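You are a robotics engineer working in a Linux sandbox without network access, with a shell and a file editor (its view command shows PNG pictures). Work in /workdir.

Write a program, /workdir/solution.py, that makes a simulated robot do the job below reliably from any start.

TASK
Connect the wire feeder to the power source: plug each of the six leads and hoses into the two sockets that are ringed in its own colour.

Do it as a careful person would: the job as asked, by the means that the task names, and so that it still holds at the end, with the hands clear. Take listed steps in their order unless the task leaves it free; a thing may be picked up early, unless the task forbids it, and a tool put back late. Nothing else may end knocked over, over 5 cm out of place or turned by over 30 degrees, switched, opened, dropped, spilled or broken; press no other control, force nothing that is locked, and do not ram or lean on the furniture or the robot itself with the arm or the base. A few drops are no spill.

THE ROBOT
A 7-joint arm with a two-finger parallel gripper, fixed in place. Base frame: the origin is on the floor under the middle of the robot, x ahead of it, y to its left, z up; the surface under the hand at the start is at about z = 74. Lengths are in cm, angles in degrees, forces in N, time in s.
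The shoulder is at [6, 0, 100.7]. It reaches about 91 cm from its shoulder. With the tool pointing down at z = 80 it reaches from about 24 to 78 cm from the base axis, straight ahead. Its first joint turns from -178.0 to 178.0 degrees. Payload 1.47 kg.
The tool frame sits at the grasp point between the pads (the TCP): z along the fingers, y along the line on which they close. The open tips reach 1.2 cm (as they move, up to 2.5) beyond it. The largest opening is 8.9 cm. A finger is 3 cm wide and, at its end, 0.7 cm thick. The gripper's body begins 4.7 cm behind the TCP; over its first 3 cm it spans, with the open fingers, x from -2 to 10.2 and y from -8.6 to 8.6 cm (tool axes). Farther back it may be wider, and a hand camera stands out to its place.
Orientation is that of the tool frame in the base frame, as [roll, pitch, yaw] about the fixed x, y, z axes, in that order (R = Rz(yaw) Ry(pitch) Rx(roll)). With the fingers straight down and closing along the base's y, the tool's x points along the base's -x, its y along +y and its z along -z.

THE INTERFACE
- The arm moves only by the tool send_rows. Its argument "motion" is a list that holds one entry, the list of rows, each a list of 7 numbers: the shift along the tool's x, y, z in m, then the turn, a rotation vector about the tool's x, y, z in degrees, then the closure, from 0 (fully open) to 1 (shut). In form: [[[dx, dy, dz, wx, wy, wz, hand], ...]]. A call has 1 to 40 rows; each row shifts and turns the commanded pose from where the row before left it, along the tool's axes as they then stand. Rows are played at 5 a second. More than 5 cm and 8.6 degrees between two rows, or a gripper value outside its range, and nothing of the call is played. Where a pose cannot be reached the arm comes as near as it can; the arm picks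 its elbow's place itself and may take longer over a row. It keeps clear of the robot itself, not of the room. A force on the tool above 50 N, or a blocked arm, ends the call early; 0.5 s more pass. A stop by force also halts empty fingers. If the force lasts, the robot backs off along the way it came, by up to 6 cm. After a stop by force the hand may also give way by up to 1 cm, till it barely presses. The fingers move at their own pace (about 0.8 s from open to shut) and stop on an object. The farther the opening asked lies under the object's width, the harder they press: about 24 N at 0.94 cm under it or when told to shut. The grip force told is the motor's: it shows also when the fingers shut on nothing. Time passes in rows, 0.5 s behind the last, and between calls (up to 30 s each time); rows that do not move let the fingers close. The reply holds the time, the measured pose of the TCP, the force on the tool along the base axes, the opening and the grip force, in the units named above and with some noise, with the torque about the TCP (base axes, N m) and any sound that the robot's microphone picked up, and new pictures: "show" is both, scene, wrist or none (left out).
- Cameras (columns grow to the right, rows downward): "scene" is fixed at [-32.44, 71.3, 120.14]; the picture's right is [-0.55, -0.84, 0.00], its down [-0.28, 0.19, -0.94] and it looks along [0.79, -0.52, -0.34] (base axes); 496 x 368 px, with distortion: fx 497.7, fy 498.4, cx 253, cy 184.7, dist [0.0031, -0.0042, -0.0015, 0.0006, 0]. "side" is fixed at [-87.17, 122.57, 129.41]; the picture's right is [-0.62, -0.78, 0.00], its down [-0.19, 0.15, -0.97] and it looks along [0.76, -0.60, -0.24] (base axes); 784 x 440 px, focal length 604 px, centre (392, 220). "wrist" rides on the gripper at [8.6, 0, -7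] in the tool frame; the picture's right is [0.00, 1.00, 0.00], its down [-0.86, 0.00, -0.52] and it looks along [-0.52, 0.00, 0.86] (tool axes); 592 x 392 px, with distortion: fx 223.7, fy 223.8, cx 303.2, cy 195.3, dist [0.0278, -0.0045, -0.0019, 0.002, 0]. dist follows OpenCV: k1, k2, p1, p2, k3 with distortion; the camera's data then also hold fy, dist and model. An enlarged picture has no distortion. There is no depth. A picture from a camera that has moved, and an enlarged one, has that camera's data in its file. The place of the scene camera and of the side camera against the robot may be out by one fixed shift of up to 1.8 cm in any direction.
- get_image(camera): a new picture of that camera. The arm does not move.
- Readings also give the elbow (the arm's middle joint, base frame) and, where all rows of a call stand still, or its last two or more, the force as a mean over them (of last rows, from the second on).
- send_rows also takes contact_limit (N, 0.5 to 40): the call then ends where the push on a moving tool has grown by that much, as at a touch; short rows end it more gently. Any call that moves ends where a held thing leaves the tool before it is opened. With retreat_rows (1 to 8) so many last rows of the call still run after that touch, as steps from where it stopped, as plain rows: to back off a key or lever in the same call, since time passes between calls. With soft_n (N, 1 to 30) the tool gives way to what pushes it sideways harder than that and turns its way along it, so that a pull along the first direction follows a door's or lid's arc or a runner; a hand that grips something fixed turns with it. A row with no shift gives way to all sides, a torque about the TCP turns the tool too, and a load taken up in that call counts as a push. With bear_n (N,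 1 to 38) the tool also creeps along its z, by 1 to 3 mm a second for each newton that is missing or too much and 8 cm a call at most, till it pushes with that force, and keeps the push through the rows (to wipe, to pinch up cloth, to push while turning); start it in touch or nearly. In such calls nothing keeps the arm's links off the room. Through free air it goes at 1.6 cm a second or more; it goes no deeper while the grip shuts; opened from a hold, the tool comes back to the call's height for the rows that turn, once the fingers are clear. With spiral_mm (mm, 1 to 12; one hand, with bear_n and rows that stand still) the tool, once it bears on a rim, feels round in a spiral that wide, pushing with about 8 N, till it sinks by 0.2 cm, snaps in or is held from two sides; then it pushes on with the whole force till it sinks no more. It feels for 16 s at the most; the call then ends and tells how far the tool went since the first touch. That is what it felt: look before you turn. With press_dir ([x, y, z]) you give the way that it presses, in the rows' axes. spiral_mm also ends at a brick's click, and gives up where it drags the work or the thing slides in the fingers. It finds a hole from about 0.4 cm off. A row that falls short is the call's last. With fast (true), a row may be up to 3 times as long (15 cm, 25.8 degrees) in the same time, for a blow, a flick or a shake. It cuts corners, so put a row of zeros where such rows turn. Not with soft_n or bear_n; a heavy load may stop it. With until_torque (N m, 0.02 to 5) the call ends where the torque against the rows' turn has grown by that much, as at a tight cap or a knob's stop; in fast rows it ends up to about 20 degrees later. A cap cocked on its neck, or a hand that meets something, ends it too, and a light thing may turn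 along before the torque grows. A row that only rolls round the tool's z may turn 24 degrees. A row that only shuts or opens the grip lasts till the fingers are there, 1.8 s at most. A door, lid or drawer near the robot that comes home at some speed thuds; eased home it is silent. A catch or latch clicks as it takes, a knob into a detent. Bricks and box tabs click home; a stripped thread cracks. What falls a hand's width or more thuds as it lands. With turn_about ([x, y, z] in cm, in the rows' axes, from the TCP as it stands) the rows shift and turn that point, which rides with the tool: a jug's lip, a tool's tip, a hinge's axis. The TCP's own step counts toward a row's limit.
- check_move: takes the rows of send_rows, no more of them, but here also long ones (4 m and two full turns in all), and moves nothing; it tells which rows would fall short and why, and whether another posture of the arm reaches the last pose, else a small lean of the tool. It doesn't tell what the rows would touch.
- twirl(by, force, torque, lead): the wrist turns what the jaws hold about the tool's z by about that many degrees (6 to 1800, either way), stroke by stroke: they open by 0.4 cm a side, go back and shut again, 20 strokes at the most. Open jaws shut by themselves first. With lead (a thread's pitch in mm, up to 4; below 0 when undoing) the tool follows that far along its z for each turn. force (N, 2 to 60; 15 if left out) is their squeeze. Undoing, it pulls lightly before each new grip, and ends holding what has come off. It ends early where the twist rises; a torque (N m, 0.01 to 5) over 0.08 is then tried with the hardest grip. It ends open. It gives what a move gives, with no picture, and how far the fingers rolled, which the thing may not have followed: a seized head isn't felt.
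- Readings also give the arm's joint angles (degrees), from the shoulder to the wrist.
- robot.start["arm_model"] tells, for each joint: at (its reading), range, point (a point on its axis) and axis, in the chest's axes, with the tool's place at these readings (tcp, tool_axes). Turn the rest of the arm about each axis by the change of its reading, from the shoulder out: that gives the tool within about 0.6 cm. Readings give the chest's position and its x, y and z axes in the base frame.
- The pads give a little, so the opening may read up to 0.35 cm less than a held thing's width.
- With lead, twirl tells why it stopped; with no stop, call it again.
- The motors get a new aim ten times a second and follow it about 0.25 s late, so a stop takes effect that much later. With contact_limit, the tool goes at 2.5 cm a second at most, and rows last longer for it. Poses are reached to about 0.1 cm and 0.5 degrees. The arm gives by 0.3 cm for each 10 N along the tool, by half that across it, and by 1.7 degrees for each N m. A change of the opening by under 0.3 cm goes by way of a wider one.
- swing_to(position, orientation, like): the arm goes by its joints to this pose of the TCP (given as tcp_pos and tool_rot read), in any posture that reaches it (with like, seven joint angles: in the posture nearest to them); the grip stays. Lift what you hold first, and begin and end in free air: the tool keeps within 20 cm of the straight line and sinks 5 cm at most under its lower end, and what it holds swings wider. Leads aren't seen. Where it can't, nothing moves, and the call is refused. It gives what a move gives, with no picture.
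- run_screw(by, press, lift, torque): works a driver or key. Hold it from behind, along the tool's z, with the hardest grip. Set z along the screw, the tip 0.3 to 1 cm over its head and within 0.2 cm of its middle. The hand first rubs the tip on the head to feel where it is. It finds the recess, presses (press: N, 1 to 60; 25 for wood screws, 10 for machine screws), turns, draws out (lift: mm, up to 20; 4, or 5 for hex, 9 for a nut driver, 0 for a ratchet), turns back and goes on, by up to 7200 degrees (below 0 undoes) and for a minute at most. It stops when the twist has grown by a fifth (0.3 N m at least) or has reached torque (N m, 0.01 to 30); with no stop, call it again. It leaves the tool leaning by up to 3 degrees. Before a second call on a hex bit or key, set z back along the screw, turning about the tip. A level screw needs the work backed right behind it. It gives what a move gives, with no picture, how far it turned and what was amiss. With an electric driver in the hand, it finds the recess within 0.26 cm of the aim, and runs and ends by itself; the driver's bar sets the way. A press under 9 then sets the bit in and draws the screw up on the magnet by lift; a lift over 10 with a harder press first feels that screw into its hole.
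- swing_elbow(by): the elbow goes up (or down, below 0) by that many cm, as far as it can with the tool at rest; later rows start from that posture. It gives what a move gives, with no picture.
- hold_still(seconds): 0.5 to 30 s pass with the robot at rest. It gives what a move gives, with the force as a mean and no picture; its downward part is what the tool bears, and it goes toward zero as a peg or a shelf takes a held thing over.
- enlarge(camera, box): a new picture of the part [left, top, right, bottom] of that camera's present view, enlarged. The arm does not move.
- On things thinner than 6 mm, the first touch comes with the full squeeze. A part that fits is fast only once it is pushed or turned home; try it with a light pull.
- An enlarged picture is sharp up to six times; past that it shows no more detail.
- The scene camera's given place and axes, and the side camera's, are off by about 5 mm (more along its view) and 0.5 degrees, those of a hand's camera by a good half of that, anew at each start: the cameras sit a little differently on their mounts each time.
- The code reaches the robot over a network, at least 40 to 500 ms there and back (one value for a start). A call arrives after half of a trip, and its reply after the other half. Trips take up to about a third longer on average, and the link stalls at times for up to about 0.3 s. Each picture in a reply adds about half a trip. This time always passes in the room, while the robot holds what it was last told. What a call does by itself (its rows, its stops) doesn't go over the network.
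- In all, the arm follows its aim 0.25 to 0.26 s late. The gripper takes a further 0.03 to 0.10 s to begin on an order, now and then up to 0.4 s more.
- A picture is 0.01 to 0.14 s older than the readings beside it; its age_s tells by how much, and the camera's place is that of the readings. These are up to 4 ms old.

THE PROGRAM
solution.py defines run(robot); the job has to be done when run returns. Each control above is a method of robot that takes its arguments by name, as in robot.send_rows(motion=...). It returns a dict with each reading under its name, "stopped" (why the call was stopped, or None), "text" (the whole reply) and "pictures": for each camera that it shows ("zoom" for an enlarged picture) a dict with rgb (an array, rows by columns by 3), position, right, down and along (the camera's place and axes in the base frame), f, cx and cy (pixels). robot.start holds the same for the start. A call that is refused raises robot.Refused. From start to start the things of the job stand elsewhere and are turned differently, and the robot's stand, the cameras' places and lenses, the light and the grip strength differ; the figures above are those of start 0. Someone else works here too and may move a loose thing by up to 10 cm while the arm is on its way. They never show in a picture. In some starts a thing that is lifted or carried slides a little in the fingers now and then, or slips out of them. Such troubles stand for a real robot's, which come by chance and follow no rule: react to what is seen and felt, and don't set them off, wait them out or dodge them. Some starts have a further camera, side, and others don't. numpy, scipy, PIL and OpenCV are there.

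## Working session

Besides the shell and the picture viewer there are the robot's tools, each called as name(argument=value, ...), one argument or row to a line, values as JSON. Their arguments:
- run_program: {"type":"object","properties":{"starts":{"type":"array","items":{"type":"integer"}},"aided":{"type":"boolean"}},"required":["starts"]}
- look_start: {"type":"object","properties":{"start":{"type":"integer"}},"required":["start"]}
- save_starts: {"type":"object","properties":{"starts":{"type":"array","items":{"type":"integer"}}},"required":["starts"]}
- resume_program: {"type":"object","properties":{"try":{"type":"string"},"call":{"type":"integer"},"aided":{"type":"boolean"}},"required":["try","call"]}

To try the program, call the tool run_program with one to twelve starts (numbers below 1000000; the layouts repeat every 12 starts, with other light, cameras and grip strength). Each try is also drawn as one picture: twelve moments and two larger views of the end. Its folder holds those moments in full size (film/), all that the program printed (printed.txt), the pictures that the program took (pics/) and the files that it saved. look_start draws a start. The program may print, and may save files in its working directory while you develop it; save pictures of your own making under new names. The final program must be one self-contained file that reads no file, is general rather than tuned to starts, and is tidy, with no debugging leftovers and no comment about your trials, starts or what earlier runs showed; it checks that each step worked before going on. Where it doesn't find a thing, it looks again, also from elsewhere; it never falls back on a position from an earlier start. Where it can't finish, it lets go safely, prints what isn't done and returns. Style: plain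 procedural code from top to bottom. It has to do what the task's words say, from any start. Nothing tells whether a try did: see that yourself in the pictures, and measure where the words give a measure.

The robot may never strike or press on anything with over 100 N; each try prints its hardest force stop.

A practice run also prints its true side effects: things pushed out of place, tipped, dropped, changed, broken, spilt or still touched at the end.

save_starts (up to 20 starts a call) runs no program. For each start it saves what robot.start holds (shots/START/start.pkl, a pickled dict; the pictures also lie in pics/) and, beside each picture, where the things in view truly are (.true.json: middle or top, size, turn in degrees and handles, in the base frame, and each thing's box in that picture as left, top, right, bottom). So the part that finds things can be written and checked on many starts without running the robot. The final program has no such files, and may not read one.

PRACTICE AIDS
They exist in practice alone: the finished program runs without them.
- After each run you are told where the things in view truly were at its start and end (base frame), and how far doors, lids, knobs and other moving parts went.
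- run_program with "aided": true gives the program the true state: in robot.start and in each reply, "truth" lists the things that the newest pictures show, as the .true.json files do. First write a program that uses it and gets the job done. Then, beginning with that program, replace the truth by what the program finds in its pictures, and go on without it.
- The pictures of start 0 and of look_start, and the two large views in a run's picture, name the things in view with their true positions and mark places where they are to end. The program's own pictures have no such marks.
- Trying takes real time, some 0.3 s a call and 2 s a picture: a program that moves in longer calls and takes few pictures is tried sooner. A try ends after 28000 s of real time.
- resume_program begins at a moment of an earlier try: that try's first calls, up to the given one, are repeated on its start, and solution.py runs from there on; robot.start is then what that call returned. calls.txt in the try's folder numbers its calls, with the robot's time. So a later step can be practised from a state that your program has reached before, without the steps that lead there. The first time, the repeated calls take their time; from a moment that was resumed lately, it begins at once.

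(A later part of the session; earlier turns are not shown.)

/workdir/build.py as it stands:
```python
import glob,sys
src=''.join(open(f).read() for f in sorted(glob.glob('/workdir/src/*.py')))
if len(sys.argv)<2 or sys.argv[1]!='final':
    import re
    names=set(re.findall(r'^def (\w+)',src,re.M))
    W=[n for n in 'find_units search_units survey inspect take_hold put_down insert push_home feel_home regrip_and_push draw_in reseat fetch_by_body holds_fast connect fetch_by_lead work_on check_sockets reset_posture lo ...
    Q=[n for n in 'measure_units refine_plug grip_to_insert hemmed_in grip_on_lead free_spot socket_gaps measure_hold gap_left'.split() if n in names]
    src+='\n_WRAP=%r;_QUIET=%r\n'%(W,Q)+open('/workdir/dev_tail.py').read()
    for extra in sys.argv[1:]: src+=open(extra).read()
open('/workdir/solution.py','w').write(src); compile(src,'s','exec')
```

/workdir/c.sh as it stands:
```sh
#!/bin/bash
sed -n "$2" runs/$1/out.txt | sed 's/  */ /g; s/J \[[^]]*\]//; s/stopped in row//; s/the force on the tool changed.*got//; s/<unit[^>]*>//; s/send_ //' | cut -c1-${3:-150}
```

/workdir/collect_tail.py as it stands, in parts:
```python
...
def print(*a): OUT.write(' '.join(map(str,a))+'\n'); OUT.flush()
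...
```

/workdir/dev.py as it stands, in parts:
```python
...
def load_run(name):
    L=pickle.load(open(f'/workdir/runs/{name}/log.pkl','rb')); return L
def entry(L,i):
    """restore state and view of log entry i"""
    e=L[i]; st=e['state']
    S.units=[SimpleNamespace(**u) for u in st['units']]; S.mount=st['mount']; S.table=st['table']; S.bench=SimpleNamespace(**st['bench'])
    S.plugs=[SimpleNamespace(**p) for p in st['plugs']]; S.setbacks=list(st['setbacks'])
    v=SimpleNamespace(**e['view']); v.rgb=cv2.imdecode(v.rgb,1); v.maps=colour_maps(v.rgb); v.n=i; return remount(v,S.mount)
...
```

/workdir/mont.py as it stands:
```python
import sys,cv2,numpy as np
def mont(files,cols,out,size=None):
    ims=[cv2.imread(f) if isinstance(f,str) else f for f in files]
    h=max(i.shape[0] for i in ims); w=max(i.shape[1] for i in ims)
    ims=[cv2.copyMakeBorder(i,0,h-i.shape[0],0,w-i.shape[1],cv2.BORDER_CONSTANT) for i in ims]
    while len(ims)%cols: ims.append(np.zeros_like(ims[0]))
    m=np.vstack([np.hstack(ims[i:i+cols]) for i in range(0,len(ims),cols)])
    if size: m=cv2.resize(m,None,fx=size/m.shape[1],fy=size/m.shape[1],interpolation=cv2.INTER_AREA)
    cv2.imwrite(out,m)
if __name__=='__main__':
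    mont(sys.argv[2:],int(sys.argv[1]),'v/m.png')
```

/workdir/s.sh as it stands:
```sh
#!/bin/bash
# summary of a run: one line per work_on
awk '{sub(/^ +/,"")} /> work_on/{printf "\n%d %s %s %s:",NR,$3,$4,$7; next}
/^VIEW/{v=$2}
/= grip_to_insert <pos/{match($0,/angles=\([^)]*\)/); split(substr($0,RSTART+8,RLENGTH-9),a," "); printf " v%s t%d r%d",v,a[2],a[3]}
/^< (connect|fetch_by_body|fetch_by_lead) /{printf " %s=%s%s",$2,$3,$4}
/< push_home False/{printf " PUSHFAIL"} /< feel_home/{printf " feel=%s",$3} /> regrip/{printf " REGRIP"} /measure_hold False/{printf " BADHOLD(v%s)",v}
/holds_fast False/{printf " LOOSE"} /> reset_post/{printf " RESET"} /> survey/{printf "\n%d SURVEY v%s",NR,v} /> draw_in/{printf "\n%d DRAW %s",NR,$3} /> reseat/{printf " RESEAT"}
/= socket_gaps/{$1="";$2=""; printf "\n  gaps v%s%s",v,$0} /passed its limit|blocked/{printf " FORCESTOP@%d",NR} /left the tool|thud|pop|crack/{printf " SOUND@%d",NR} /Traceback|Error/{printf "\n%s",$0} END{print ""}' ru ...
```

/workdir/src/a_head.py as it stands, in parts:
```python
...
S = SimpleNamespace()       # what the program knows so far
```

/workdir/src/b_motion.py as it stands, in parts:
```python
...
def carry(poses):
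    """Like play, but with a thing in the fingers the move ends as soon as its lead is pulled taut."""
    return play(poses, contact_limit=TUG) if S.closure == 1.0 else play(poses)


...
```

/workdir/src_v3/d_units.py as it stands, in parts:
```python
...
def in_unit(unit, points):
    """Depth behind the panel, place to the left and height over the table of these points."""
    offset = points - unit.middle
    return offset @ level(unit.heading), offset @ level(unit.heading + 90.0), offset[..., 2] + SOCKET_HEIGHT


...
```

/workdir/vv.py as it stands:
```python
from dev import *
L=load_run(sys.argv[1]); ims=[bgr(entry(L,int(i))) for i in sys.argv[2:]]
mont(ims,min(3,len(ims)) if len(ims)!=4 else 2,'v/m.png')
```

resume_program(
  try="017_start13",
  call=20,
)

```text
start 13: the program ran to its end; ended at 69 s after 2 calls; force stops 0; side effects: none; picture: runs/018_start13/film.png
truly, at the start (base frame, cm): black weld lead middle [41.2, 20.7, 74.8]; black plug middle [22.5, 48.2, 75.0], turned 35.0 degrees; black plug middle [62.9, -4.3, 74.9], turned 48.0 degrees; green gas hose middle [25.7, 45.9, 77.5]; green plug middle [2.8, 48.5, 74.9], turned 54.0 degrees; green plug middle [29.7, 68.8, 83.7], turned -166.0 degrees; blue water hose middle [42.1, 23.4, 74.4]; blue plug middle [17.6, 45.8, 74.9], turned 48.0 degrees; blue plug middle [66.5, 0.8, 74.9], turned 47.0 degrees; red water hose middle [35.6, 35.9, 74.4]; red plug middle [12.1, 59.4, 74.9], turned 48.0 degrees; red plug middle [58.8, 12.1, 74.9], turned 45.0 degrees; yellow motor lead middle [49.0, 29.7, 74.4]; yellow plug middle [23.9, 51.3, 74.9], turned 49.0 degrees; yellow plug middle [74.1, 8.2, 74.9], turned 49.0 degrees; purple sensor lead middle [38.9, 43.3,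 74.4]
truly, at the end (base frame, cm): black weld lead middle [41.2, 20.7, 74.8]; black plug middle [22.5, 48.2, 75.0], turned 35.0 degrees; black plug middle [62.9, -4.3, 74.9], turned 48.0 degrees; green gas hose middle [25.7, 45.9, 77.5]; green plug middle [2.8, 48.5, 74.9], turned 54.0 degrees; green plug middle [29.7, 68.8, 83.7], turned -166.0 degrees; blue water hose middle [42.1, 23.4, 74.4]; blue plug middle [17.6, 45.8, 74.9], turned 48.0 degrees; blue plug middle [66.5, 0.8, 74.9], turned 47.0 degrees; red water hose middle [35.6, 35.9, 74.4]; red plug middle [12.1, 59.4, 74.9], turned 48.0 degrees; red plug middle [58.8, 12.1, 74.9], turned 45.0 degrees; yellow motor lead middle [49.0, 29.7, 74.4]; yellow plug middle [23.9, 51.3, 74.9], turned 49.0 degrees; yellow plug middle [74.1, 8.2, 74.9], turned 49.0 degrees; purple sensor lead middle [38.9, 43.3, 74.4]
refused 0 0 0 it found no way there; nothing moved
8 12 45 [70.6, -42.4, 0.9, 141.8, 1.0, 35.6, -0.9] clock: 69.2
tcp_pos: [19.22, 39.87, 115.87]
tool_rot: [179.7, -45.0, 71.9]
wrist_force: [0.0, 0.4, 0.6]
torque: [0.02, -0.03, -0.02]
width: 0.95
finger_force: 0.1
joint angles: [70.6, -42.4, 0.9, 141.8, 1.0, 35.6, -0.9]
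elbow: [0.64, -15.1, 126.34]
chest position: [0.02, 0.0, 100.69]
chest axes: [[1
```

```bash
cd /workdir && python3 build.py
```

```text
(no output)
```

run_program(
  starts=[24,25,26,27,28,29,30,31,32,33,34,35],
  aided=true,
)

```text
start 24: the program ran to its end; ended at 582 s after 278 calls; force stops 0; side effects: none; picture: runs/019_start24/film.png
truly, at the start (base frame, cm): black weld lead middle [37.1, 7.2, 74.5]; black plug middle [30.6, 39.7, 75.0], turned 16.0 degrees; black plug middle [38.5, -25.9, 74.9], turned -3.0 degrees; green gas hose middle [33.6, 17.1, 74.4]; green plug middle [33.3, 50.3, 74.9], turned 0.0 degrees; green plug middle [35.6, -15.8, 74.9], turned 14.0 degrees; blue water hose middle [45.8, -4.5, 74.5]; blue plug middle [40.2, 27.8, 74.9], turned -1.0 degrees; blue plug middle [52.7, -36.7, 74.9], turned 9.0 degrees; red water hose middle [44.1, 17.7, 74.5]; red plug middle [45.4, 50.9, 74.9], turned -1.0 degrees; red plug middle [44.2, -15.3, 74.9], turned 9.0 degrees; yellow motor lead middle [47.5, 7.3, 74.4]; yellow plug middle [46.6, 40.2, 74.9], turned 1.0 degrees; yellow plug middle [48.0, -25.6, 74.9], turned 5.0 degrees; purple sensor lead middle [50.7, 19.9, 74.4]
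truly, at the end (base frame, cm): black weld lead middle [41.5, 19.8, 76.1]; black plug middle [55.5, 42.8, 78.7], turned -89.0 degrees; black plug middle [53.7, -1.9, 78.8], turned 92.0 degrees; green gas hose middle [39.0, 20.3, 76.1]; green plug middle [55.3, 37.9, 78.7], turned -91.0 degrees; green plug middle [53.4, 3.0, 78.8], turned 93.0 degrees; blue water hose middle [44.1, 7.0, 76.5]; blue plug middle [55.3, 32.8, 78.8], turned -90.0 degrees; blue plug middle [54.4, -16.9, 78.8], turned 92.0 degrees; red water hose middle [40.5, 13.5, 76.0]; red plug middle [55.2, 27.9, 78.8], turned -91.0 degrees; red plug middle [53.9, -6.9, 78.7], turned 92.0 degrees; yellow motor lead middle [42.5, 2.1, 76.4]; yellow plug middle [55.1, 22.9, 78.7], turned -91.0 degrees; yellow plug middle [54.5, -21.9, 78.7], turned 92.0 degrees; purple sensor lead middle [42.1, 7.9, 76.1]
real 1510 s, clock 582, setbacks ['pur:fetch_by_body', 'bla:fetch_by_lead']

start 25: the program ran to its end; ended at 842 s after 325 calls; force stops 0; side effects: none; picture: runs/019_start25/film.png
truly, at the start (base frame, cm): black weld lead middle [41.2, 20.7, 74.8]; black plug middle [22.5, 48.2, 75.0], turned 35.0 degrees; black plug middle [62.9, -4.3, 74.9], turned 48.0 degrees; green gas hose middle [25.7, 45.9, 77.5]; green plug middle [2.8, 48.5, 74.9], turned 54.0 degrees; green plug middle [29.7, 68.8, 83.7], turned -166.0 degrees; blue water hose middle [42.1, 23.4, 74.4]; blue plug middle [17.6, 45.8, 74.9], turned 48.0 degrees; blue plug middle [66.5, 0.8, 74.9], turned 47.0 degrees; red water hose middle [35.6, 35.9, 74.4]; red plug middle [12.1, 59.4, 74.9], turned 48.0 degrees; red plug middle [58.8, 12.1, 74.9], turned 45.0 degrees; yellow motor lead middle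 [49.0, 29.7, 74.4]; yellow plug middle [23.9, 51.3, 74.9], turned 49.0 degrees; yellow plug middle [74.1, 8.2, 74.9], turned 49.0 degrees; purple sensor lead middle [38.9, 43.3, 74.4]
truly, at the end (base frame, cm): black weld lead middle [32.7, 38.9, 76.5]; black plug middle [26.0, 63.0, 78.8], turned -44.0 degrees; black plug middle [57.1, 32.8, 78.8], turned 138.0 degrees; green gas hose middle [33.3, 41.5, 77.6]; green plug middle [29.5, 59.4, 78.8], turned -45.0 degrees; green plug middle [53.3, 36.1, 78.8], turned 139.0 degrees; blue water hose middle [41.5, 31.2, 76.6]; blue plug middle [33.1, 55.8, 78.7], turned -43.0 degrees; blue plug middle [68.1, 22.7, 78.8], turned 136.0 degrees; red water hose middle [36.5, 33.8, 75.9]; red plug middle [36.6, 52.4, 78.8], turned -45.0 degrees; red plug middle [60.7, 29.4, 78.8], turned 138.0 degrees; yellow motor lead middle [46.5, 26.0, 75.9]; yellow plug middle [40.1, 48.7, 78.7], turned -42.0 degrees; yellow plug middle [71.8, 19.3, 78.8], turned 138.0 degrees; purple sensor lead middle [43.9, 30.0, 76.1]
real 1996 s, clock 842, setbacks ['gre:fetch_by_body', 'gre:fetch_by_lead', 'pur:fetch_by_body', 'blu:connect', 'blu:fetch_by_body']

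start 26: the program ran to its end; ended at 631 s after 266 calls; force stops 0; side effects: none; picture: runs/019_start26/film.png
truly, at the start (base frame, cm): black weld lead middle [43.5, -24.2, 74.4]; black plug middle [43.4, 9.1, 74.9], turned 0.0 degrees; black plug middle [43.8, -57.5, 74.9], turned 0.0 degrees; green gas hose middle [47.1, -8.1, 74.4]; green plug middle [46.6, 25.1, 74.9], turned 1.0 degrees; green plug middle [47.5, -41.3, 74.9], turned 1.0 degrees; blue water hose middle [50.9, -21.0, 74.4]; blue plug middle [52.3, 12.2, 74.9], turned -3.0 degrees; blue plug middle [49.4, -54.1, 74.9], turned -3.0 degrees; red water hose middle [54.5, -6.5, 74.4]; red plug middle [56.0, 26.7, 74.9], turned -3.0 degrees; red plug middle [53.0, -39.7, 74.9], turned -3.0 degrees; yellow motor lead middle [58.1, -23.7, 74.4]; yellow plug middle [59.2, 9.4, 74.9], turned -2.0 degrees; yellow plug middle [56.9, -56.8, 74.9], turned -2.0 degrees; purple sensor lead middle [62.5, -15.7, 74.4]
truly, at the end (base frame, cm): black weld lead middle [54.0, -4.0, 76.5]; black plug middle [68.5, 17.2, 78.8], turned -90.0 degrees; black plug middle [67.0, -26.9, 78.8], turned 80.0 degrees; green gas hose middle [52.3, -4.3, 76.3]; green plug middle [68.4, 12.2, 78.7], turned -90.0 degrees; green plug middle [67.7, -22.0, 78.8], turned 81.0 degrees; blue water hose middle [54.3, -16.4, 76.2]; blue plug middle [68.4, 7.2, 78.7], turned -89.0 degrees; blue plug middle [64.5, -41.6, 78.8], turned 79.0 degrees; red water hose middle [52.1, -12.2, 75.8]; red plug middle [68.4, 2.2, 78.8], turned -90.0 degrees; red plug middle [66.1, -31.8, 78.8], turned 81.0 degrees; yellow motor lead middle [53.0, -23.6, 75.9]; yellow plug middle [68.3, -2.8, 78.7], turned -90.0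 degrees; yellow plug middle [63.6, -46.6, 78.8], turned 82.0 degrees; purple sensor lead middle [52.9, -17.9, 75.9]
real 1562 s, clock 631, setbacks ['pur:fetch_by_body', 'pur:fetch_by_body']

start 27: the program ran to its end; ended at 1330 s after 426 calls; force stops 0; side effects: none; picture: runs/019_start27/film.png
truly, at the start (base frame, cm): black weld lead middle [38.2, 6.9, 74.4]; black plug middle [38.8, 40.2, 74.9], turned -1.0 degrees; black plug middle [37.8, -26.4, 74.9], turned -1.0 degrees; green gas hose middle [43.1, 13.3, 74.4]; green plug middle [44.2, 46.5, 74.9], turned -2.0 degrees; green plug middle [41.9, -19.8, 74.9], turned -2.0 degrees; blue water hose middle [46.5, -4.0, 74.4]; blue plug middle [47.1, 29.2, 74.9], turned -1.0 degrees; blue plug middle [46.0, -37.2, 74.9], turned -1.0 degrees; red water hose middle [61.9, 22.6, 74.4]; red plug middle [65.8, 55.5, 74.9], turned -14.0 degrees; red plug middle [59.0, -10.5, 74.9], turned -6.0 degrees; yellow motor lead middle [52.6, 9.1, 74.4]; yellow plug middle [53.0, 42.2, 74.9], turned -1.0 degrees; yellow plug middle [52.2, -24.0, 74.9], turned -1.0 degrees; purple sensor lead middle [57.4, 10.0, 74.4]
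truly, at the end (base frame, cm): black weld lead middle [47.5, 14.4, 76.9]; black plug middle [59.5, 37.6, 78.7], turned -90.0 degrees; black plug middle [62.0, -7.2, 78.8], turned 95.0 degrees; green gas hose middle [45.2, 14.8, 76.0]; green plug middle [59.4, 32.6, 78.8], turned -90.0 degrees; green plug middle [61.4, -2.2, 78.8], turned 95.0 degrees; blue water hose middle [51.4, 0.8, 77.6]; blue plug middle [59.3, 27.6, 78.8], turned -89.0 degrees; blue plug middle [63.3, -22.1, 78.8], turned 95.0 degrees; red water hose middle [46.9, 4.3, 76.5]; red plug middle [59.2, 22.6, 78.7], turned 90.0 degrees; red plug middle [62.3, -12.1, 78.7], turned -65.0 degrees; yellow motor lead middle [49.7, -4.8, 76.2]; yellow plug middle [59.1, 17.6, 78.8], turned 89.0 degrees; yellow plug middle [63.7, -27.1, 78.8], turned 96.0 degrees; purple sensor lead middle [53.0, 5.7, 76.3]
real 3073 s, clock 1330, setbacks ['red:fetch_by_lead', 'red:fetch_by_lead', 'pur:fetch_by_body', 'yel:inspect', 'yel:fetch_by_lead']

start 28: the program ran to its end; ended at 669 s after 327 calls; force stops 1, the hardest at 50 N; side effects: none; picture: runs/019_start28/film.png
truly, at the start (base frame, cm): black weld lead middle [34.9, 21.5, 74.4]; black plug middle [10.9, 44.6, 74.9], turned 46.0 degrees; black plug middle [59.1, -1.5, 74.9], turned 47.0 degrees; green gas hose middle [28.8, 30.5, 74.4]; green plug middle [4.7, 53.3, 74.9], turned 45.0 degrees; green plug middle [55.7, 11.7, 74.9], turned 67.0 degrees; blue water hose middle [45.4, 26.2, 74.7]; blue plug middle [31.1, 55.8, 74.9], turned 23.0 degrees; blue plug middle [66.6, 1.9, 74.9], turned 58.0 degrees; red water hose middle [30.8, 32.6, 74.4]; red plug middle [8.0, 56.4, 74.9], turned 43.0 degrees; red plug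 middle [57.7, 14.1, 74.9], turned 65.0 degrees; yellow motor lead middle [46.6, 30.5, 74.4]; yellow plug middle [22.9, 53.5, 74.9], turned 46.0 degrees; yellow plug middle [70.4, 7.4, 74.9], turned 46.0 degrees; purple sensor lead middle [43.9, 38.8, 74.4]
truly, at the end (base frame, cm): black weld lead middle [30.5, 37.2, 76.6]; black plug middle [24.4, 62.2, 78.8], turned -40.0 degrees; black plug middle [56.0, 31.9, 78.8], turned 131.0 degrees; green gas hose middle [29.7, 35.6, 76.2]; green plug middle [28.0, 58.8, 78.8], turned -41.0 degrees; green plug middle [52.7, 35.6, 78.8], turned 131.0 degrees; blue water hose middle [40.2, 29.5, 76.2]; blue plug middle [31.9, 55.6, 78.8], turned -40.0 degrees; blue plug middle [65.8, 20.5, 78.7], turned 130.0 degrees; red water hose middle [35.3, 31.0, 75.8]; red plug middle [35.6, 52.3, 78.8], turned -41.0 degrees; red plug middle [59.2, 28.1, 78.8], turned 131.0 degrees; yellow motor lead middle [44.7, 24.1, 76.0]; yellow plug middle [39.3, 49.0, 78.7], turned -41.0 degrees; yellow plug middle [69.0, 16.7, 78.8], turned 131.0 degrees; purple sensor lead middle [45.3, 31.1, 75.4]
Not done: the purple lead is not fully plugged into the right unit.
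real 1533 s, clock 669, setbacks ['blu:fetch_by_body', 'pur:fetch_by_body', 'pur:fetch_by_body', 'pur:fetch_by_lead', 'pur:fetch_by_lead', 'pur:fetch_by_lead', 'pur:fetch_by_lead', 'pur:fetch_by_lead', 'pur:fetch_by_lead']

start 29: the program ran to its end; ended at 590 s after 278 calls; force stops 0; side effects: none; picture: runs/019_start29/film.png
truly, at the start (base frame, cm): black weld lead middle [36.6, -1.4, 74.4]; black plug middle [36.6, 31.9, 74.9], turned 0.0 degrees; black plug middle [36.8, -34.7, 74.9], turned 0.0 degrees; green gas hose middle [41.8, 10.8, 74.4]; green plug middle [40.6, 44.0, 74.9], turned 2.0 degrees; green plug middle [43.0, -22.3, 74.9], turned 2.0 degrees; blue water hose middle [58.2, -10.7, 74.5]; blue plug middle [59.1, 22.3, 74.9], turned -8.0 degrees; blue plug middle [58.5, -43.8, 74.9], turned -1.0 degrees; red water hose middle [48.4, 7.4, 74.4]; red plug middle [48.6, 40.6, 74.9], turned 0.0 degrees; red plug middle [48.2, -25.7, 74.9], turned 0.0 degrees; yellow motor lead middle [51.5, -1.1, 74.4]; yellow plug middle [51.8, 32.0, 74.9], turned -1.0 degrees; yellow plug middle [51.1, -34.2, 74.9], turned -1.0 degrees; purple sensor lead middle [59.8, 7.4, 74.4]
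truly, at the end (base frame, cm): black weld lead middle [47.6, 12.8, 76.5]; black plug middle [64.3, 33.5, 78.8], turned -88.0 degrees; black plug middle [58.6, -9.3, 78.8], turned 88.0 degrees; green gas hose middle [45.7, 13.3, 76.1]; green plug middle [64.3, 28.5, 78.7], turned -89.0 degrees; green plug middle [58.6, -4.3, 78.8], turned 89.0 degrees; blue water hose middle [49.6, -0.1, 76.0]; blue plug middle [64.4, 23.4, 78.8], turned -88.0 degrees; blue plug middle [58.1, -24.3, 78.8], turned 88.0 degrees; red water hose middle [45.8, 3.4, 76.0]; red plug middle [64.5, 18.5, 78.8], turned -89.0 degrees; red plug middle [58.4, -14.3, 78.8], turned 88.0 degrees; yellow motor lead middle [48.1, -6.6, 75.9]; yellow plug middle [64.5, 13.5, 78.7], turned -89.0 degrees; yellow plug middle [57.9, -29.3, 78.8], turned 88.0 degrees; purple sensor lead middle [49.9, 0.9, 75.9]
real 1441 s, clock 590, setbacks ['pur:fetch_by_body', 'pur:fetch_by_body', 'blu:fetch_by_body']

start 30: the program ran to its end; ended at 596 s after 263 calls; force stops 0; side effects: none; picture: runs/019_start30/film.png
truly, at the start (base frame, cm): black weld lead middle [40.1, -19.1, 74.4]; black plug middle [37.7, 14.1, 74.9], turned 4.0 degrees; black plug middle [42.5, -52.3, 74.9], turned 4.0 degrees; green gas hose middle [45.5, -3.9, 74.7]; green plug middle [42.6, 28.1, 74.9], turned 0.0 degrees; green plug middle [62.6, -28.8, 74.9], turned 62.0 degrees; blue water hose middle [46.0, -27.4, 74.4]; blue plug middle [44.7, 5.8, 74.9], turned 6.0 degrees; blue plug middle [46.5, -60.6, 74.9], turned 1.0 degrees; red water hose middle [50.1, -8.9, 74.4]; red plug middle [49.9, 24.3, 74.9], turned 0.0 degrees; red plug middle [50.3, -42.1, 74.9], turned 0.0 degrees; yellow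 motor lead middle [57.3, -23.5, 74.5]; yellow plug middle [47.4, 6.3, 74.9], turned 41.0 degrees; yellow plug middle [57.3, -56.2, 74.9], turned -2.0 degrees; purple sensor lead middle [58.2, -11.4, 74.4]
truly, at the end (base frame, cm): black weld lead middle [50.1, -4.9, 76.5]; black plug middle [63.0, 16.7, 78.8], turned -86.0 degrees; black plug middle [65.2, -27.1, 78.8], turned 77.0 degrees; green gas hose middle [48.9, -4.3, 76.3]; green plug middle [63.2, 11.8, 78.7], turned -84.0 degrees; green plug middle [66.2, -22.2, 78.8], turned 77.0 degrees; blue water hose middle [50.2, -17.6, 76.4]; blue plug middle [63.6, 6.7, 78.8], turned -85.0 degrees; blue plug middle [61.8, -41.7, 78.7], turned 77.0 degrees; red water hose middle [48.4, -13.5, 75.9]; red plug middle [63.9, 1.8, 78.7], turned -86.0 degrees; red plug middle [64.0, -32.0, 78.8], turned 78.0 degrees; yellow motor lead middle [51.0, -24.8, 76.6]; yellow plug middle [64.1, -3.2, 78.8], turned -87.0 degrees; yellow plug middle [60.6, -46.6, 78.7], turned 78.0 degrees; purple sensor lead middle [56.3, -18.1, 75.9]
real 1492 s, clock 596, setbacks ['pur:fetch_by_body']

start 31: the program ran to its end; ended at 738 s after 259 calls; force stops 0; side effects: none; picture: runs/019_start31/film.png
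truly, at the start (base frame, cm): black weld lead middle [37.6, -16.3, 74.4]; black plug middle [36.6, 17.0, 74.9], turned 2.0 degrees; black plug middle [38.7, -49.6, 74.9], turned 2.0 degrees; green gas hose middle [44.8, 3.4, 74.4]; green plug middle [47.0, 36.5, 74.9], turned -5.0 degrees; green plug middle [41.9, -29.5, 74.9], turned -1.0 degrees; blue water hose middle [43.1, -4.2, 74.5]; blue plug middle [42.6, 28.3, 74.9], turned -8.0 degrees; blue plug middle [44.5, -36.7, 74.9], turned -12.0 degrees; red water hose middle [51.6, -4.1, 74.4]; red plug middle [53.0, 29.1, 74.9], turned -3.0 degrees; red plug middle [50.1, -37.3, 74.9], turned -3.0 degrees; yellow motor lead middle [55.4, -23.9, 74.4]; yellow plug middle [60.8, 8.7, 74.9], turned -9.0 degrees; yellow plug middle [50.1, -56.6, 74.9], turned -9.0 degrees; purple sensor lead middle [61.3, -2.9, 74.4]
truly, at the end (base frame, cm): black weld lead middle [53.2, 1.7, 76.6]; black plug middle [67.9, 22.5, 78.8], turned -91.0 degrees; black plug middle [66.8, -19.3, 78.8], turned 91.0 degrees; green gas hose middle [51.3, 1.9, 75.9]; green plug middle [67.7, 17.5, 78.7], turned -91.0 degrees; green plug middle [66.5, -14.3, 78.8], turned 91.0 degrees; blue water hose middle [54.8, -10.9, 76.7]; blue plug middle [67.5, 12.5, 78.7], turned -90.0 degrees; blue plug middle [67.0, -34.3, 78.8], turned 90.0 degrees; red water hose middle [51.5, -7.9, 75.8]; red plug middle [67.5, 7.5, 78.7], turned -91.0 degrees; red plug middle [66.8, -24.3, 78.8], turned 91.0 degrees; yellow motor lead middle [54.1, -19.4, 75.7]; yellow plug middle [67.3, 2.5, 78.7], turned -90.0 degrees; yellow plug middle [67.0, -39.4, 78.8], turned 91.0 degrees; purple sensor lead middle [52.6, -11.5, 75.7]
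real 1609 s, clock 737, setbacks ['pur:fetch_by_body']

start 32: the program ran to its end; ended at 613 s after 260 calls; force stops 0; side effects: none; picture: runs/019_start32/film.png
truly, at the start (base frame, cm): black weld lead middle [45.5, -17.4, 74.4]; black plug middle [43.5, 15.8, 74.9], turned 4.0 degrees; black plug middle [47.6, -50.7, 74.9], turned 4.0 degrees; green gas hose middle [49.7, 0.9, 74.4]; green plug middle [50.8, 34.0, 74.9], turned -2.0 degrees; green plug middle [48.6, -32.3, 74.9], turned -2.0 degrees; blue water hose middle [58.2, -14.6, 74.5]; blue plug middle [52.0, 18.0, 74.9], turned 7.0 degrees; blue plug middle [64.4, -47.2, 74.9], turned 11.0 degrees; red water hose middle [55.7, 2.5, 74.5]; red plug middle [55.0, 35.7, 74.9], turned -1.0 degrees; red plug middle [54.7, -30.5, 74.9], turned -4.0 degrees; yellow motor lead middle [58.7, -11.8, 74.4]; yellow plug middle [59.9, 21.2, 74.9], turned -4.0 degrees; yellow plug middle [57.3, -44.8, 74.9], turned -3.0 degrees; purple sensor lead middle [62.5, 4.2, 74.4]
truly, at the end (base frame, cm): black weld lead middle [55.0, 5.6, 76.6]; black plug middle [68.5, 26.8, 78.7], turned -86.0 degrees; black plug middle [70.3, -15.5, 78.7], turned 82.0 degrees; green gas hose middle [53.9, 5.9, 76.0]; green plug middle [68.8, 21.8, 78.7], turned -86.0 degrees; green plug middle [70.9, -10.6, 78.8], turned 82.0 degrees; blue water hose middle [56.0, -6.8, 76.0]; blue plug middle [69.1, 16.8, 78.7], turned -86.0 degrees; blue plug middle [68.1, -30.3, 78.8], turned 81.0 degrees; red water hose middle [54.9, -0.6, 75.9]; red plug middle [69.5, 11.9, 78.8], turned -86.0 degrees; red plug middle [69.5, -20.4, 78.8], turned 81.0 degrees; yellow motor lead middle [56.1, -12.4, 75.9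]; yellow plug middle [69.7, 6.9, 78.8], turned -86.0 degrees; yellow plug middle [67.2, -35.3, 78.7], turned 83.0 degrees; purple sensor lead middle [55.7, -8.3, 76.3]
real 1534 s, clock 613, setbacks ['pur:fetch_by_body']

start 33: the program ran to its end; ended at 742 s after 283 calls; force stops 0; side effects: none; picture: runs/019_start33/film.png
truly, at the start (base frame, cm): black weld lead middle [39.4, -18.1, 74.4]; black plug middle [39.5, 15.2, 74.9], turned 0.0 degrees; black plug middle [39.4, -51.4, 74.9], turned 0.0 degrees; green gas hose middle [43.3, -5.3, 74.4]; green plug middle [44.4, 27.9, 74.9], turned -4.0 degrees; green plug middle [42.5, -38.5, 74.9], turned -2.0 degrees; blue water hose middle [50.8, -24.4, 74.5]; blue plug middle [60.5, -28.9, 74.9], turned 172.0 degrees; blue plug middle [46.5, -50.9, 74.9], turned 1.0 degrees; red water hose middle [57.9, -2.3, 74.7]; red plug middle [51.4, 30.0, 74.9], turned 4.0 degrees; red plug middle [60.6, -34.5, 74.9], turned -13.0 degrees; yellow motor lead middle [49.3, -19.8, 74.6]; yellow plug middle [44.3, -25.1, 75.2], turned -161.0 degrees; yellow plug middle [52.1, -45.4, 74.9], turned -2.0 degrees; purple sensor lead middle [57.0, -6.5, 74.4]
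truly, at the end (base frame, cm): black weld lead middle [48.8, -1.4, 76.6]; black plug middle [59.5, 21.7, 78.8], turned -76.0 degrees; black plug middle [66.3, -20.7, 78.8], turned 91.0 degrees; green gas hose middle [47.6, -1.6, 76.0]; green plug middle [60.5, 16.9, 78.7], turned -77.0 degrees; green plug middle [66.1, -15.8, 78.7], turned 92.0 degrees; blue water hose middle [51.9, -13.3, 76.3]; blue plug middle [61.6, 12.0, 78.7], turned -76.0 degrees; blue plug middle [66.6, -35.7, 78.8], turned 91.0 degrees; red water hose middle [50.0, -7.3, 75.9]; red plug middle [62.8, 7.2, 78.8], turned -78.0 degrees; red plug middle [66.4, -25.7, 78.8], turned 92.0 degrees; yellow motor lead middle [52.1, -18.5, 76.3]; yellow plug middle [63.8, 2.2, 78.8], turned -78.0 degrees; yellow plug middle [66.7, -40.7, 78.7], turned -91.0 degrees; purple sensor lead middle [51.9, -14.1, 75.7]
real 1723 s, clock 741, setbacks ['pur:fetch_by_body', 'bla:inspect']

start 34: the program ran to its end; ended at 615 s after 279 calls; force stops 0; side effects: none; picture: runs/019_start34/film.png
truly, at the start (base frame, cm): black weld lead middle [44.5, -12.8, 74.4]; black plug middle [43.5, 20.5, 74.9], turned 2.0 degrees; black plug middle [46.0, -46.1, 74.9], turned 5.0 degrees; green gas hose middle [47.2, -4.2, 74.4]; green plug middle [47.6, 29.0, 74.9], turned -1.0 degrees; green plug middle [47.2, -37.4, 74.9], turned 2.0 degrees; blue water hose middle [51.0, -16.6, 74.4]; blue plug middle [51.7, 16.6, 74.9], turned -1.0 degrees; blue plug middle [50.3, -49.8, 74.9], turned -1.0 degrees; red water hose middle [57.8, 4.3, 74.4]; red plug middle [62.0, 37.2, 74.9], turned -7.0 degrees; red plug middle [53.6, -28.7, 74.9], turned -7.0 degrees; yellow motor lead middle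 [67.5, -13.9, 74.4]; yellow plug middle [69.1, 19.1, 74.9], turned -3.0 degrees; yellow plug middle [65.9, -47.0, 74.9], turned -3.0 degrees; purple sensor lead middle [60.9, -16.2, 74.4]
truly, at the end (base frame, cm): black weld lead middle [56.4, -1.4, 76.5]; black plug middle [71.9, 20.6, 78.7], turned -88.0 degrees; black plug middle [67.7, -23.9, 78.7], turned 90.0 degrees; green gas hose middle [54.3, -0.9, 76.1]; green plug middle [72.0, 15.6, 78.7], turned -88.0 degrees; green plug middle [67.6, -18.9, 78.8], turned 91.0 degrees; blue water hose middle [58.6, -14.0, 76.6]; blue plug middle [72.1, 10.6, 78.7], turned -87.0 degrees; blue plug middle [67.7, -38.9, 78.8], turned 90.0 degrees; red water hose middle [54.8, -9.6, 75.8]; red plug middle [72.2, 5.6, 78.8], turned -89.0 degrees; red plug middle [67.6, -28.9, 78.8], turned 90.0 degrees; yellow motor lead middle [57.2, -21.8, 75.7]; yellow plug middle [72.3, 0.6, 78.8], turned -88.0 degrees; yellow plug middle [67.7, -43.9, 78.8], turned 90.0 degrees; purple sensor lead middle [56.3, -22.4, 75.6]
real 1475 s, clock 615, setbacks ['yel:fetch_by_body', 'yel:fetch_by_lead', 'yel:fetch_by_body']

start 35: the program ran to its end; ended at 654 s after 279 calls; force stops 0; side effects: none; picture: runs/019_start35/film.png
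truly, at the start (base frame, cm): black weld lead middle [37.0, 22.9, 74.4]; black plug middle [13.3, 46.4, 74.9], turned 47.0 degrees; black plug middle [60.3, -0.9, 74.9], turned 44.0 degrees; green gas hose middle [25.7, 38.0, 74.4]; green plug middle [1.2, 60.4, 74.9], turned 47.0 degrees; green plug middle [49.7, 15.0, 74.9], turned 47.0 degrees; blue water hose middle [42.3, 26.5, 74.8]; blue plug middle [13.8, 43.0, 75.0], turned 156.0 degrees; blue plug middle [66.7, 4.4, 74.9], turned 143.0 degrees; red water hose middle [34.2, 34.0, 74.5]; red plug middle [12.7, 58.5, 74.9], turned 29.0 degrees; red plug middle [57.7, 11.1, 74.9], turned 40.0 degrees; yellow motor lead middle [42.7, 38.1, 74.4]; yellow plug middle [19.9, 62.1, 74.9], turned 44.0 degrees; yellow plug middle [65.5, 14.1, 74.9], turned 44.0 degrees; purple sensor lead middle [37.3, 50.8, 74.4]
truly, at the end (base frame, cm): black weld lead middle [31.8, 45.7, 76.8]; black plug middle [24.2, 68.9, 78.8], turned -48.0 degrees; black plug middle [58.3, 42.2, 78.8], turned 135.0 degrees; green gas hose middle [30.3, 44.0, 76.4]; green plug middle [27.4, 65.2, 78.8], turned -48.0 degrees; green plug middle [54.7, 45.6, 78.8], turned 135.0 degrees; blue water hose middle [43.1, 38.0, 76.6]; blue plug middle [30.8, 61.4, 78.8], turned 177.0 degrees; blue plug middle [68.8, 31.4, 78.8], turned -71.0 degrees; red water hose middle [35.9, 41.4, 76.1]; red plug middle [34.1, 57.7, 78.8], turned -49.0 degrees; red plug middle [61.7, 38.6, 78.7], turned 134.0 degrees; yellow motor lead middle [45.6, 31.6, 75.6]; yellow plug middle [37.3, 53.9, 78.7], turned -48.0 degrees; yellow plug middle [72.2, 27.9, 78.7], turned 134.0 degrees; purple sensor lead middle [40.3, 35.1, 75.5]
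real 1689 s, clock 654, setbacks ['pur:fetch_by_body', 'pur:fetch_by_lead', 'bla:inspect']
```

```bash
cd /workdir; for s in 24 25 26 27 28 29 30 31 32 33 34 35; do echo "== $s resets $(grep -c '> reset_post' runs/019_start$s/out.txt)"; ./s.sh 019_start$s | sed 's/ RESET//g; s/[0-9]* \([a-z]\{3\}\)[a-z]* \[[^]]*\] s[0-9.]*: v[0-9]* t20 r0 OK/\1/' | grep -v 'gaps' | tr '\n' '|' | sed 's/| *\([a-z]\{3\} \)/ \1/g' | tr '|' '\n'; done
```

```text
== 24 resets 5
  red 
80 purple [52.01,-13.23,74.88] s0.96: connect=noroom fetch_by_body=moved pur yel blu blu  yel pur  gre red bla 
459 black [30.54,39.49,74.88] s0.62: connect=noroom fetch_by_body=noroom fetch_by_lead=moved bla gre 
== 25 resets 7
 
38 green [29.67,68.99,83.71] s0.90: connect=noroom SOUND@64 fetch_by_body=missed  yel 
110 green [29.77,68.51,83.71] s1.00: connect=noroom fetch_by_lead=moved 
143 red [58.59,12.22,74.91] s0.96: v17 t20 r0 PUSHFAIL feel=True OK 
192 purple [63.35,21.06,74.91] s1.00: connect=noroom fetch_by_body=moved pur yel  pur gre  bla 
418 blue [18.89,46.95,74.91] s0.74: v38 t20 r0 connect=missed red 
475 blue [66.48,1.0,74.91] s0.98: v43 t20 r0 PUSHFAIL feel=True OK  bla 
564 blue [18.27,45.99,74.91] s0.68: fetch_by_body=moved 
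595 blue [24.8,50.53,74.91] s1.00: v52 t20 r0 PUSHFAIL feel=True OK gre 
== 26 resets 4
 
38 purple [64.4,17.24,74.9] s0.82: connect=noroom fetch_by_body=moved pur yel  red 
188 purple [60.37,-49.56,74.9] s0.98: connect=noroom fetch_by_body=moved gre pur yel  blu red blu bla bla gre 
== 27 resets 5
 
38 SURVEY v7 
60 SURVEY v11 
78 SURVEY v15 
96 DRAW red 
114 SURVEY v20 
136 DRAW red 
154 SURVEY v25 
177 red [62.69,-9.65,74.92] s0.82: connect=noroom fetch_by_body=noroom fetch_by_lead=noroom 
200 red [62.45,-9.36,74.92] s1.00: connect=noroom fetch_by_body=noroom fetch_by_lead=missed 
231 purple [57.33,42.92,74.92] s0.67: connect=noroom fetch_by_body=moved 
261 yellow [53.74,41.79,74.92] s0.74: 
269 SURVEY v39 
287 SURVEY v43 
305 SURVEY v47 
323 DRAW yellow 
341 SURVEY v52 
359 DRAW yellow 
377 SURVEY v57 
395 red [59.38,-13.45,74.92] s0.92: v63 t20 r5 OK 
437 yellow [49.03,32.01,74.92] s0.75: connect=noroom fetch_by_body=noroom fetch_by_lead=missed red 
505 blue [46.81,28.97,74.92] s0.73: v72 t20 r0 PUSHFAIL feel=True OK pur pur yel gre 
702 blue [45.64,-29.16,74.92] s0.91: v88 t20 r0 PUSHFAIL feel=True OK yel bla gre bla 
== 28 resets 5
 
38 blue [30.99,56.04,74.9] s0.76: connect=noroom fetch_by_body=moved yel 
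109 purple [20.02,62.01,74.9] s0.84: connect=noroom fetch_by_body=missed  red gre 
212 purple [67.46,15.72,74.9] s1.00: connect=noroom FORCESTOP@231 fetch_by_body=missed 
236 purple [67.43,15.71,74.9] s1.00: connect=noroom fetch_by_lead=missed  blu 
305 purple [20.38,61.8,74.9] s1.00: connect=noroom fetch_by_lead=moved pur red bla gre 
486 yellow [69.76,8.24,74.9] s0.94: v45 t20 r5 OK 
528 SURVEY v46 bla blu 
620 purple [66.39,15.97,74.9] s0.60: connect=noroom fetch_by_body=noroom fetch_by_lead=noroom 
643 purple [66.29,16.14,74.9] s0.65: connect=noroom fetch_by_body=noroom fetch_by_lead=noroom 
666 purple [66.3,16.15,74.9] s0.63: connect=noroom fetch_by_body=noroom fetch_by_lead=noroom 
689 purple [66.33,16.12,74.9] s0.59: connect=noroom fetch_by_body=noroom fetch_by_lead=noroom 
== 29 resets 4
  red blu yel 
153 purple [62.3,40.56,74.87] s0.86: connect=noroom fetch_by_body=moved  gre 
225 purple [56.42,-24.15,74.87] s1.00: connect=noroom fetch_by_body=moved pur 
292 blue [57.38,-31.28,74.87] s0.87: connect=noroom fetch_by_body=moved  blu yel pur red bla bla gre 
== 30 resets 5
 
38 SURVEY v7 gre pur 
134 purple [61.42,21.48,74.9] s0.69: connect=noroom fetch_by_body=moved pur  red yel 
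280 yellow [57.22,-56.18,74.9] s0.95: v30 t20 r5 OK  red blu bla blu bla  gre 
== 31 resets 5
  yel  pur 
125 purple [65.04,30.06,74.87] s0.83: connect=noroom fetch_by_body=moved pur red 
229 green [41.9,-29.18,74.87] s0.93: v23 t20 r0 PUSHFAIL feel=True OK red blu yel blu gre bla  bla 
== 32 resets 3
 
38 purple [68.38,-28.38,74.91] s0.72: connect=noroom fetch_by_body=moved yel pur  red gre blu 
258 blue [52.06,17.72,74.91] s0.66: v26 t20 r0 PUSHFAIL feel=True OK pur yel red gre bla 
497 black [43.57,15.03,74.91] s1.00: v45 t20 r0 PUSHFAIL REGRIP OK 
== 33 resets 6
  blu 
79 red [60.52,-34.53,74.89] s0.89: v12 t20 r5 OK pur 
153 purple [56.86,26.64,74.89] s0.71: connect=noroom fetch_by_body=moved  pur red 
269 yellow [44.15,-23.81,74.89] s0.91: v26 t20 r0 PUSHFAIL feel=True OK yel 
358 green [42.59,-38.14,74.89] s0.94: v33 t20 r0 PUSHFAIL feel=True OK  gre blu bla 
523 black [39.34,-51.46,74.89] s1.00: 
531 SURVEY v46 bla 
== 34 resets 5
 
43 yellow [69.14,18.52,74.92] s0.70: connect=noroom fetch_by_body=missed pur 
108 yellow [69.16,18.96,74.92] s0.70: connect=noroom fetch_by_lead=moved yel 
178 yellow [66.01,-47.04,74.92] s0.88: connect=noroom fetch_by_body=moved yel  red gre pur  blu red blu bla bla gre 
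== 35 resets 2
  yel pur yel 
153 purple [14.35,75.27,74.89] s0.80: connect=noroom fetch_by_body=missed red red 
251 purple [19.06,70.1,74.89] s0.85: connect=noroom fetch_by_lead=moved pur gre 
358 blue [14.08,43.03,74.89] s0.77: v35 t20 r0 PUSHFAIL feel=True OK 
407 blue [66.52,4.76,74.89] s0.93: v39 t20 r0 PUSHFAIL feel=True OK bla gre 
528 black [60.06,-1.01,74.89] s1.00: 
536 SURVEY v49 bla 
```

```bash
cd /workdir && ./c.sh 019_start28 '109,135p;212,262p' 200 | grep -v 'plugs \|show'; echo; grep -n 'VIEW' runs/019_start28/out.txt | awk -F: '$1>212 && $1<262 || $1>620 && $1<643'
```

```text
> work_on <purple [20.02,62.01,74.9] h132 p0 s0.84>
 > inspect <purple [20.02,62.01,74.9] h132 p0 s0.84>
 .c51 t120 13 [20.09,49.86,91.89] [132.0,25.0,-0.0] F [0.3,0.6,-0.1] w 2.90  
 VIEW 13 call 52
 .c53 t124 4 [23.71,58.01,85.38] [132.0,20.0,0.0] F [0.2,0.6,0.2] w 2.90  
 VIEW 14 call 54
 = refine_plug <purple [20.38,61.8,74.9] h135 p0 s0.71>
 < inspect (<purple [20.38,61.8,74.9] h135 p0 s1.00> view13)
 > connect <purple [20.38,61.8,74.9] h135 p0 s1.00> view13
 = hemmed_in False
 = grip_to_insert None
 < connect no room
 > fetch_by_body <purple [20.38,61.8,74.9] h135 p0 s1.00> view13
 = hemmed_in False
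 = free_spot [17.38,58.8,74.01]
 > take_hold <position=[20.1,61.52,76.82] angles=(315.40 0.00 11.60) opening=2.25 depth=0.48> (1.40 2.90)
 .c55 t131 28 [19.84,61.07,79.85] [-45.0,-0.0,12.0] F [0.1,0.1,0.1] w 2.19  
 .c56 t133 8 contact [19.99,61.37,77.69] [-45.0,-0.0,12.0] F [-0.1,-0.6,0.0] w 2.19  STOP  8: 
 .c57 t134 1 [19.99,61.26,77.71] [-45.0,-0.0,12.0] F [0.2,-0.6,-0.3] w 2.48  
 .c58 t136 6 [19.8,60.96,85.96] [-45.0,0.0,11.0] F [-0.8,-0.1,-0.5] w 2.48  
 < take_hold False
 < fetch_by_body missed
> work_on <red [57.53,14.07,74.9] h-24 p0 s0.74>
 > inspect <red [57.53,14.07,74.9] h-24 p0 s0.74>
 .c59 t140 16 [46.1,10.31,91.87] [-24.0,25.0,-0.0] F [-0.5,0.1,-0.1] w 2.48  
> work_on <purple [67.46,15.72,74.9] h-48 p0 s1.00>
 > inspect <purple [67.46,15.72,74.9] h-48 p0 s1.00>
 .c96 t219 13 [55.61,16.77,91.88] [-48.0,25.0,0.0] F [-0.1,0.4,-0.5] w 2.93  
 VIEW 21 call 97
 .c98 t223 4 [62.94,19.19,85.52] [-48.0,20.0,0.0] F [0.0,-0.3,0.3] w 2.93  
 VIEW 22 call 99
 = refine_plug <purple [67.43,15.71,74.9] h-45 p0 s0.75>
 < inspect (<purple [67.43,15.71,74.9] h-45 p0 s1.00> view21)
 > connect <purple [67.43,15.71,74.9] h-45 p0 s1.00> view21
 = hemmed_in False
 = grip_to_insert None
 < connect no room
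 > fetch_by_body <purple [67.43,15.71,74.9] h-45 p0 s1.00> view21
 = hemmed_in False
 = free_spot [62.93,11.21,74.01]
 > take_hold <position=[66.98,15.25,76.94] angles=(-44.75 0.00 17.40) opening=2.25 depth=0.31> (1.40 2.90)
 .c100 t225 7 [66.27,14.71,79.65] [-45.0,0.0,17.0] F [0.8,-0.3,-0.3] w 2.18  
 .c101 t228 8 contact [66.96,15.28,77.5] [-45.0,0.0,17.0] F [-0.4,0.4,0.2] w 2.18  STOP  8: the force on the tool passed its limit at 50 N (the readings are from after the stop); the commanded pose is
 .c102 t229 1 [66.93,15.24,77.47] [-45.0,0.0,17.0] F [-1.6,-1.4,-1.1] w 2.45  
 .c103 t230 6 [66.45,14.79,86.12] [-45.0,0.0,17.0] F [-1.2,0.7,0.5] w 2.45  
 < take_hold False
 < fetch_by_body missed
> work_on <purple [67.43,15.71,74.9] h-45 p0 s1.00>
 > inspect <purple [67.43,15.71,74.9] h-45 p0 s1.00>
 .c104 t232 7 [55.64,16.32,91.9] [-45.0,25.0,-0.0] F [-0.3,-0.9,0.9] w 2.45  
 VIEW 23 call 105
 .c106 t237 4 [62.86,19.01,85.03] [-48.0,20.0,0.0] F [0.0,-0.7,0.9] w 2.45  
 VIEW 24 call 107
 = refine_plug <purple [67.45,15.73,74.9] h-45 p0 s0.74>
 < inspect (<purple [67.45,15.73,74.9] h-45 p0 s1.00> view23)
 > connect <purple [67.45,15.73,74.9] h-45 p0 s1.00> view23
 = hemmed_in False
 = grip_to_insert None
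 < connect no room
 > fetch_by_lead <purple [67.45,15.73,74.9] h-45 p0 s1.00> view23
 .c108 t238 3 [58.14,25.13,86.22] [-45.0,20.0,0.0] F [0.2,1.1,-0.4] w 2.45  
 VIEW 25 call 109
 = grip_on_lead <position=[63.16,19.06,76.99] angles=(320.00 10.00 12.00) opening=1.70 depth=0.53>
 = free_spot [62.95,11.23,74.01]
 > take_hold <position=[63.16,19.06,76.99] angles=(320.00 10.00 12.00) opening=1.70 depth=0.53> (0.15 1.30)
 .c110 t241 5 [62.57,18.65,80.13] [-40.0,10.0,12.0] F [0.4,0.0,-0.2] w 1.66  
 .c111 t243 8 contact [63.05,19.02,77.81] [-40.0,10.0,12.0] F [-1.7,-1.8,1.1] w 1.66  STOP  8: 
 .c112 t244 1 [62.93,19.0,77.81] [-40.0,10.0,12.0] F [-0.5,-1.4,-0.7] w 1.97  
 .c113 t246 6 [62.92,18.83,86.11] [-40.0,10.0,12.0] F [0.1,0.2,0.2] w 2.01  
 < take_hold False
 < fetch_by_lead missed

216:  VIEW 21 call 97
219:  VIEW 22 call 99
240:  VIEW 23 call 105
243:  VIEW 24 call 107
253:  VIEW 25 call 109
624:  VIEW 57 call 280
627:  VIEW 58 call 282
640:  VIEW 59 call 284
```

```bash
cd /workdir && python3 vv.py 019_start28 13 21 22 25 57 59; python3 - <<'EOF'
from dev import *
L=load_run('019_start28'); v=entry(L,22)
for u in S.units: print(u.middle,u.heading,[np.round(in_unit(u,np.array(p)),2) for p in ([20.38,61.8,74.9],[67.43,15.71,74.9],[63.16,19.06,74.9])])
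print([t for t in L[21]['truth'] if 'plug' not in t['name'] and 'lead' not in t['name'] and 'hose' not in t['name']])
EOF
```

```text
[34.7790345  55.19059134 78.83748049] 49.009686600599146 [array([-4.46, 15.2 ,  0.89]), array([ -8.38, -50.54,   0.89]), array([ -8.66, -45.12,   0.89])]
[62.06878306 27.2619233  78.83748049] 41.07853233996029 [array([-8.73, 53.43,  0.89]), array([ -3.55, -12.23,   0.89]), array([-4.57, -6.9 ,  0.89])]
[]
```

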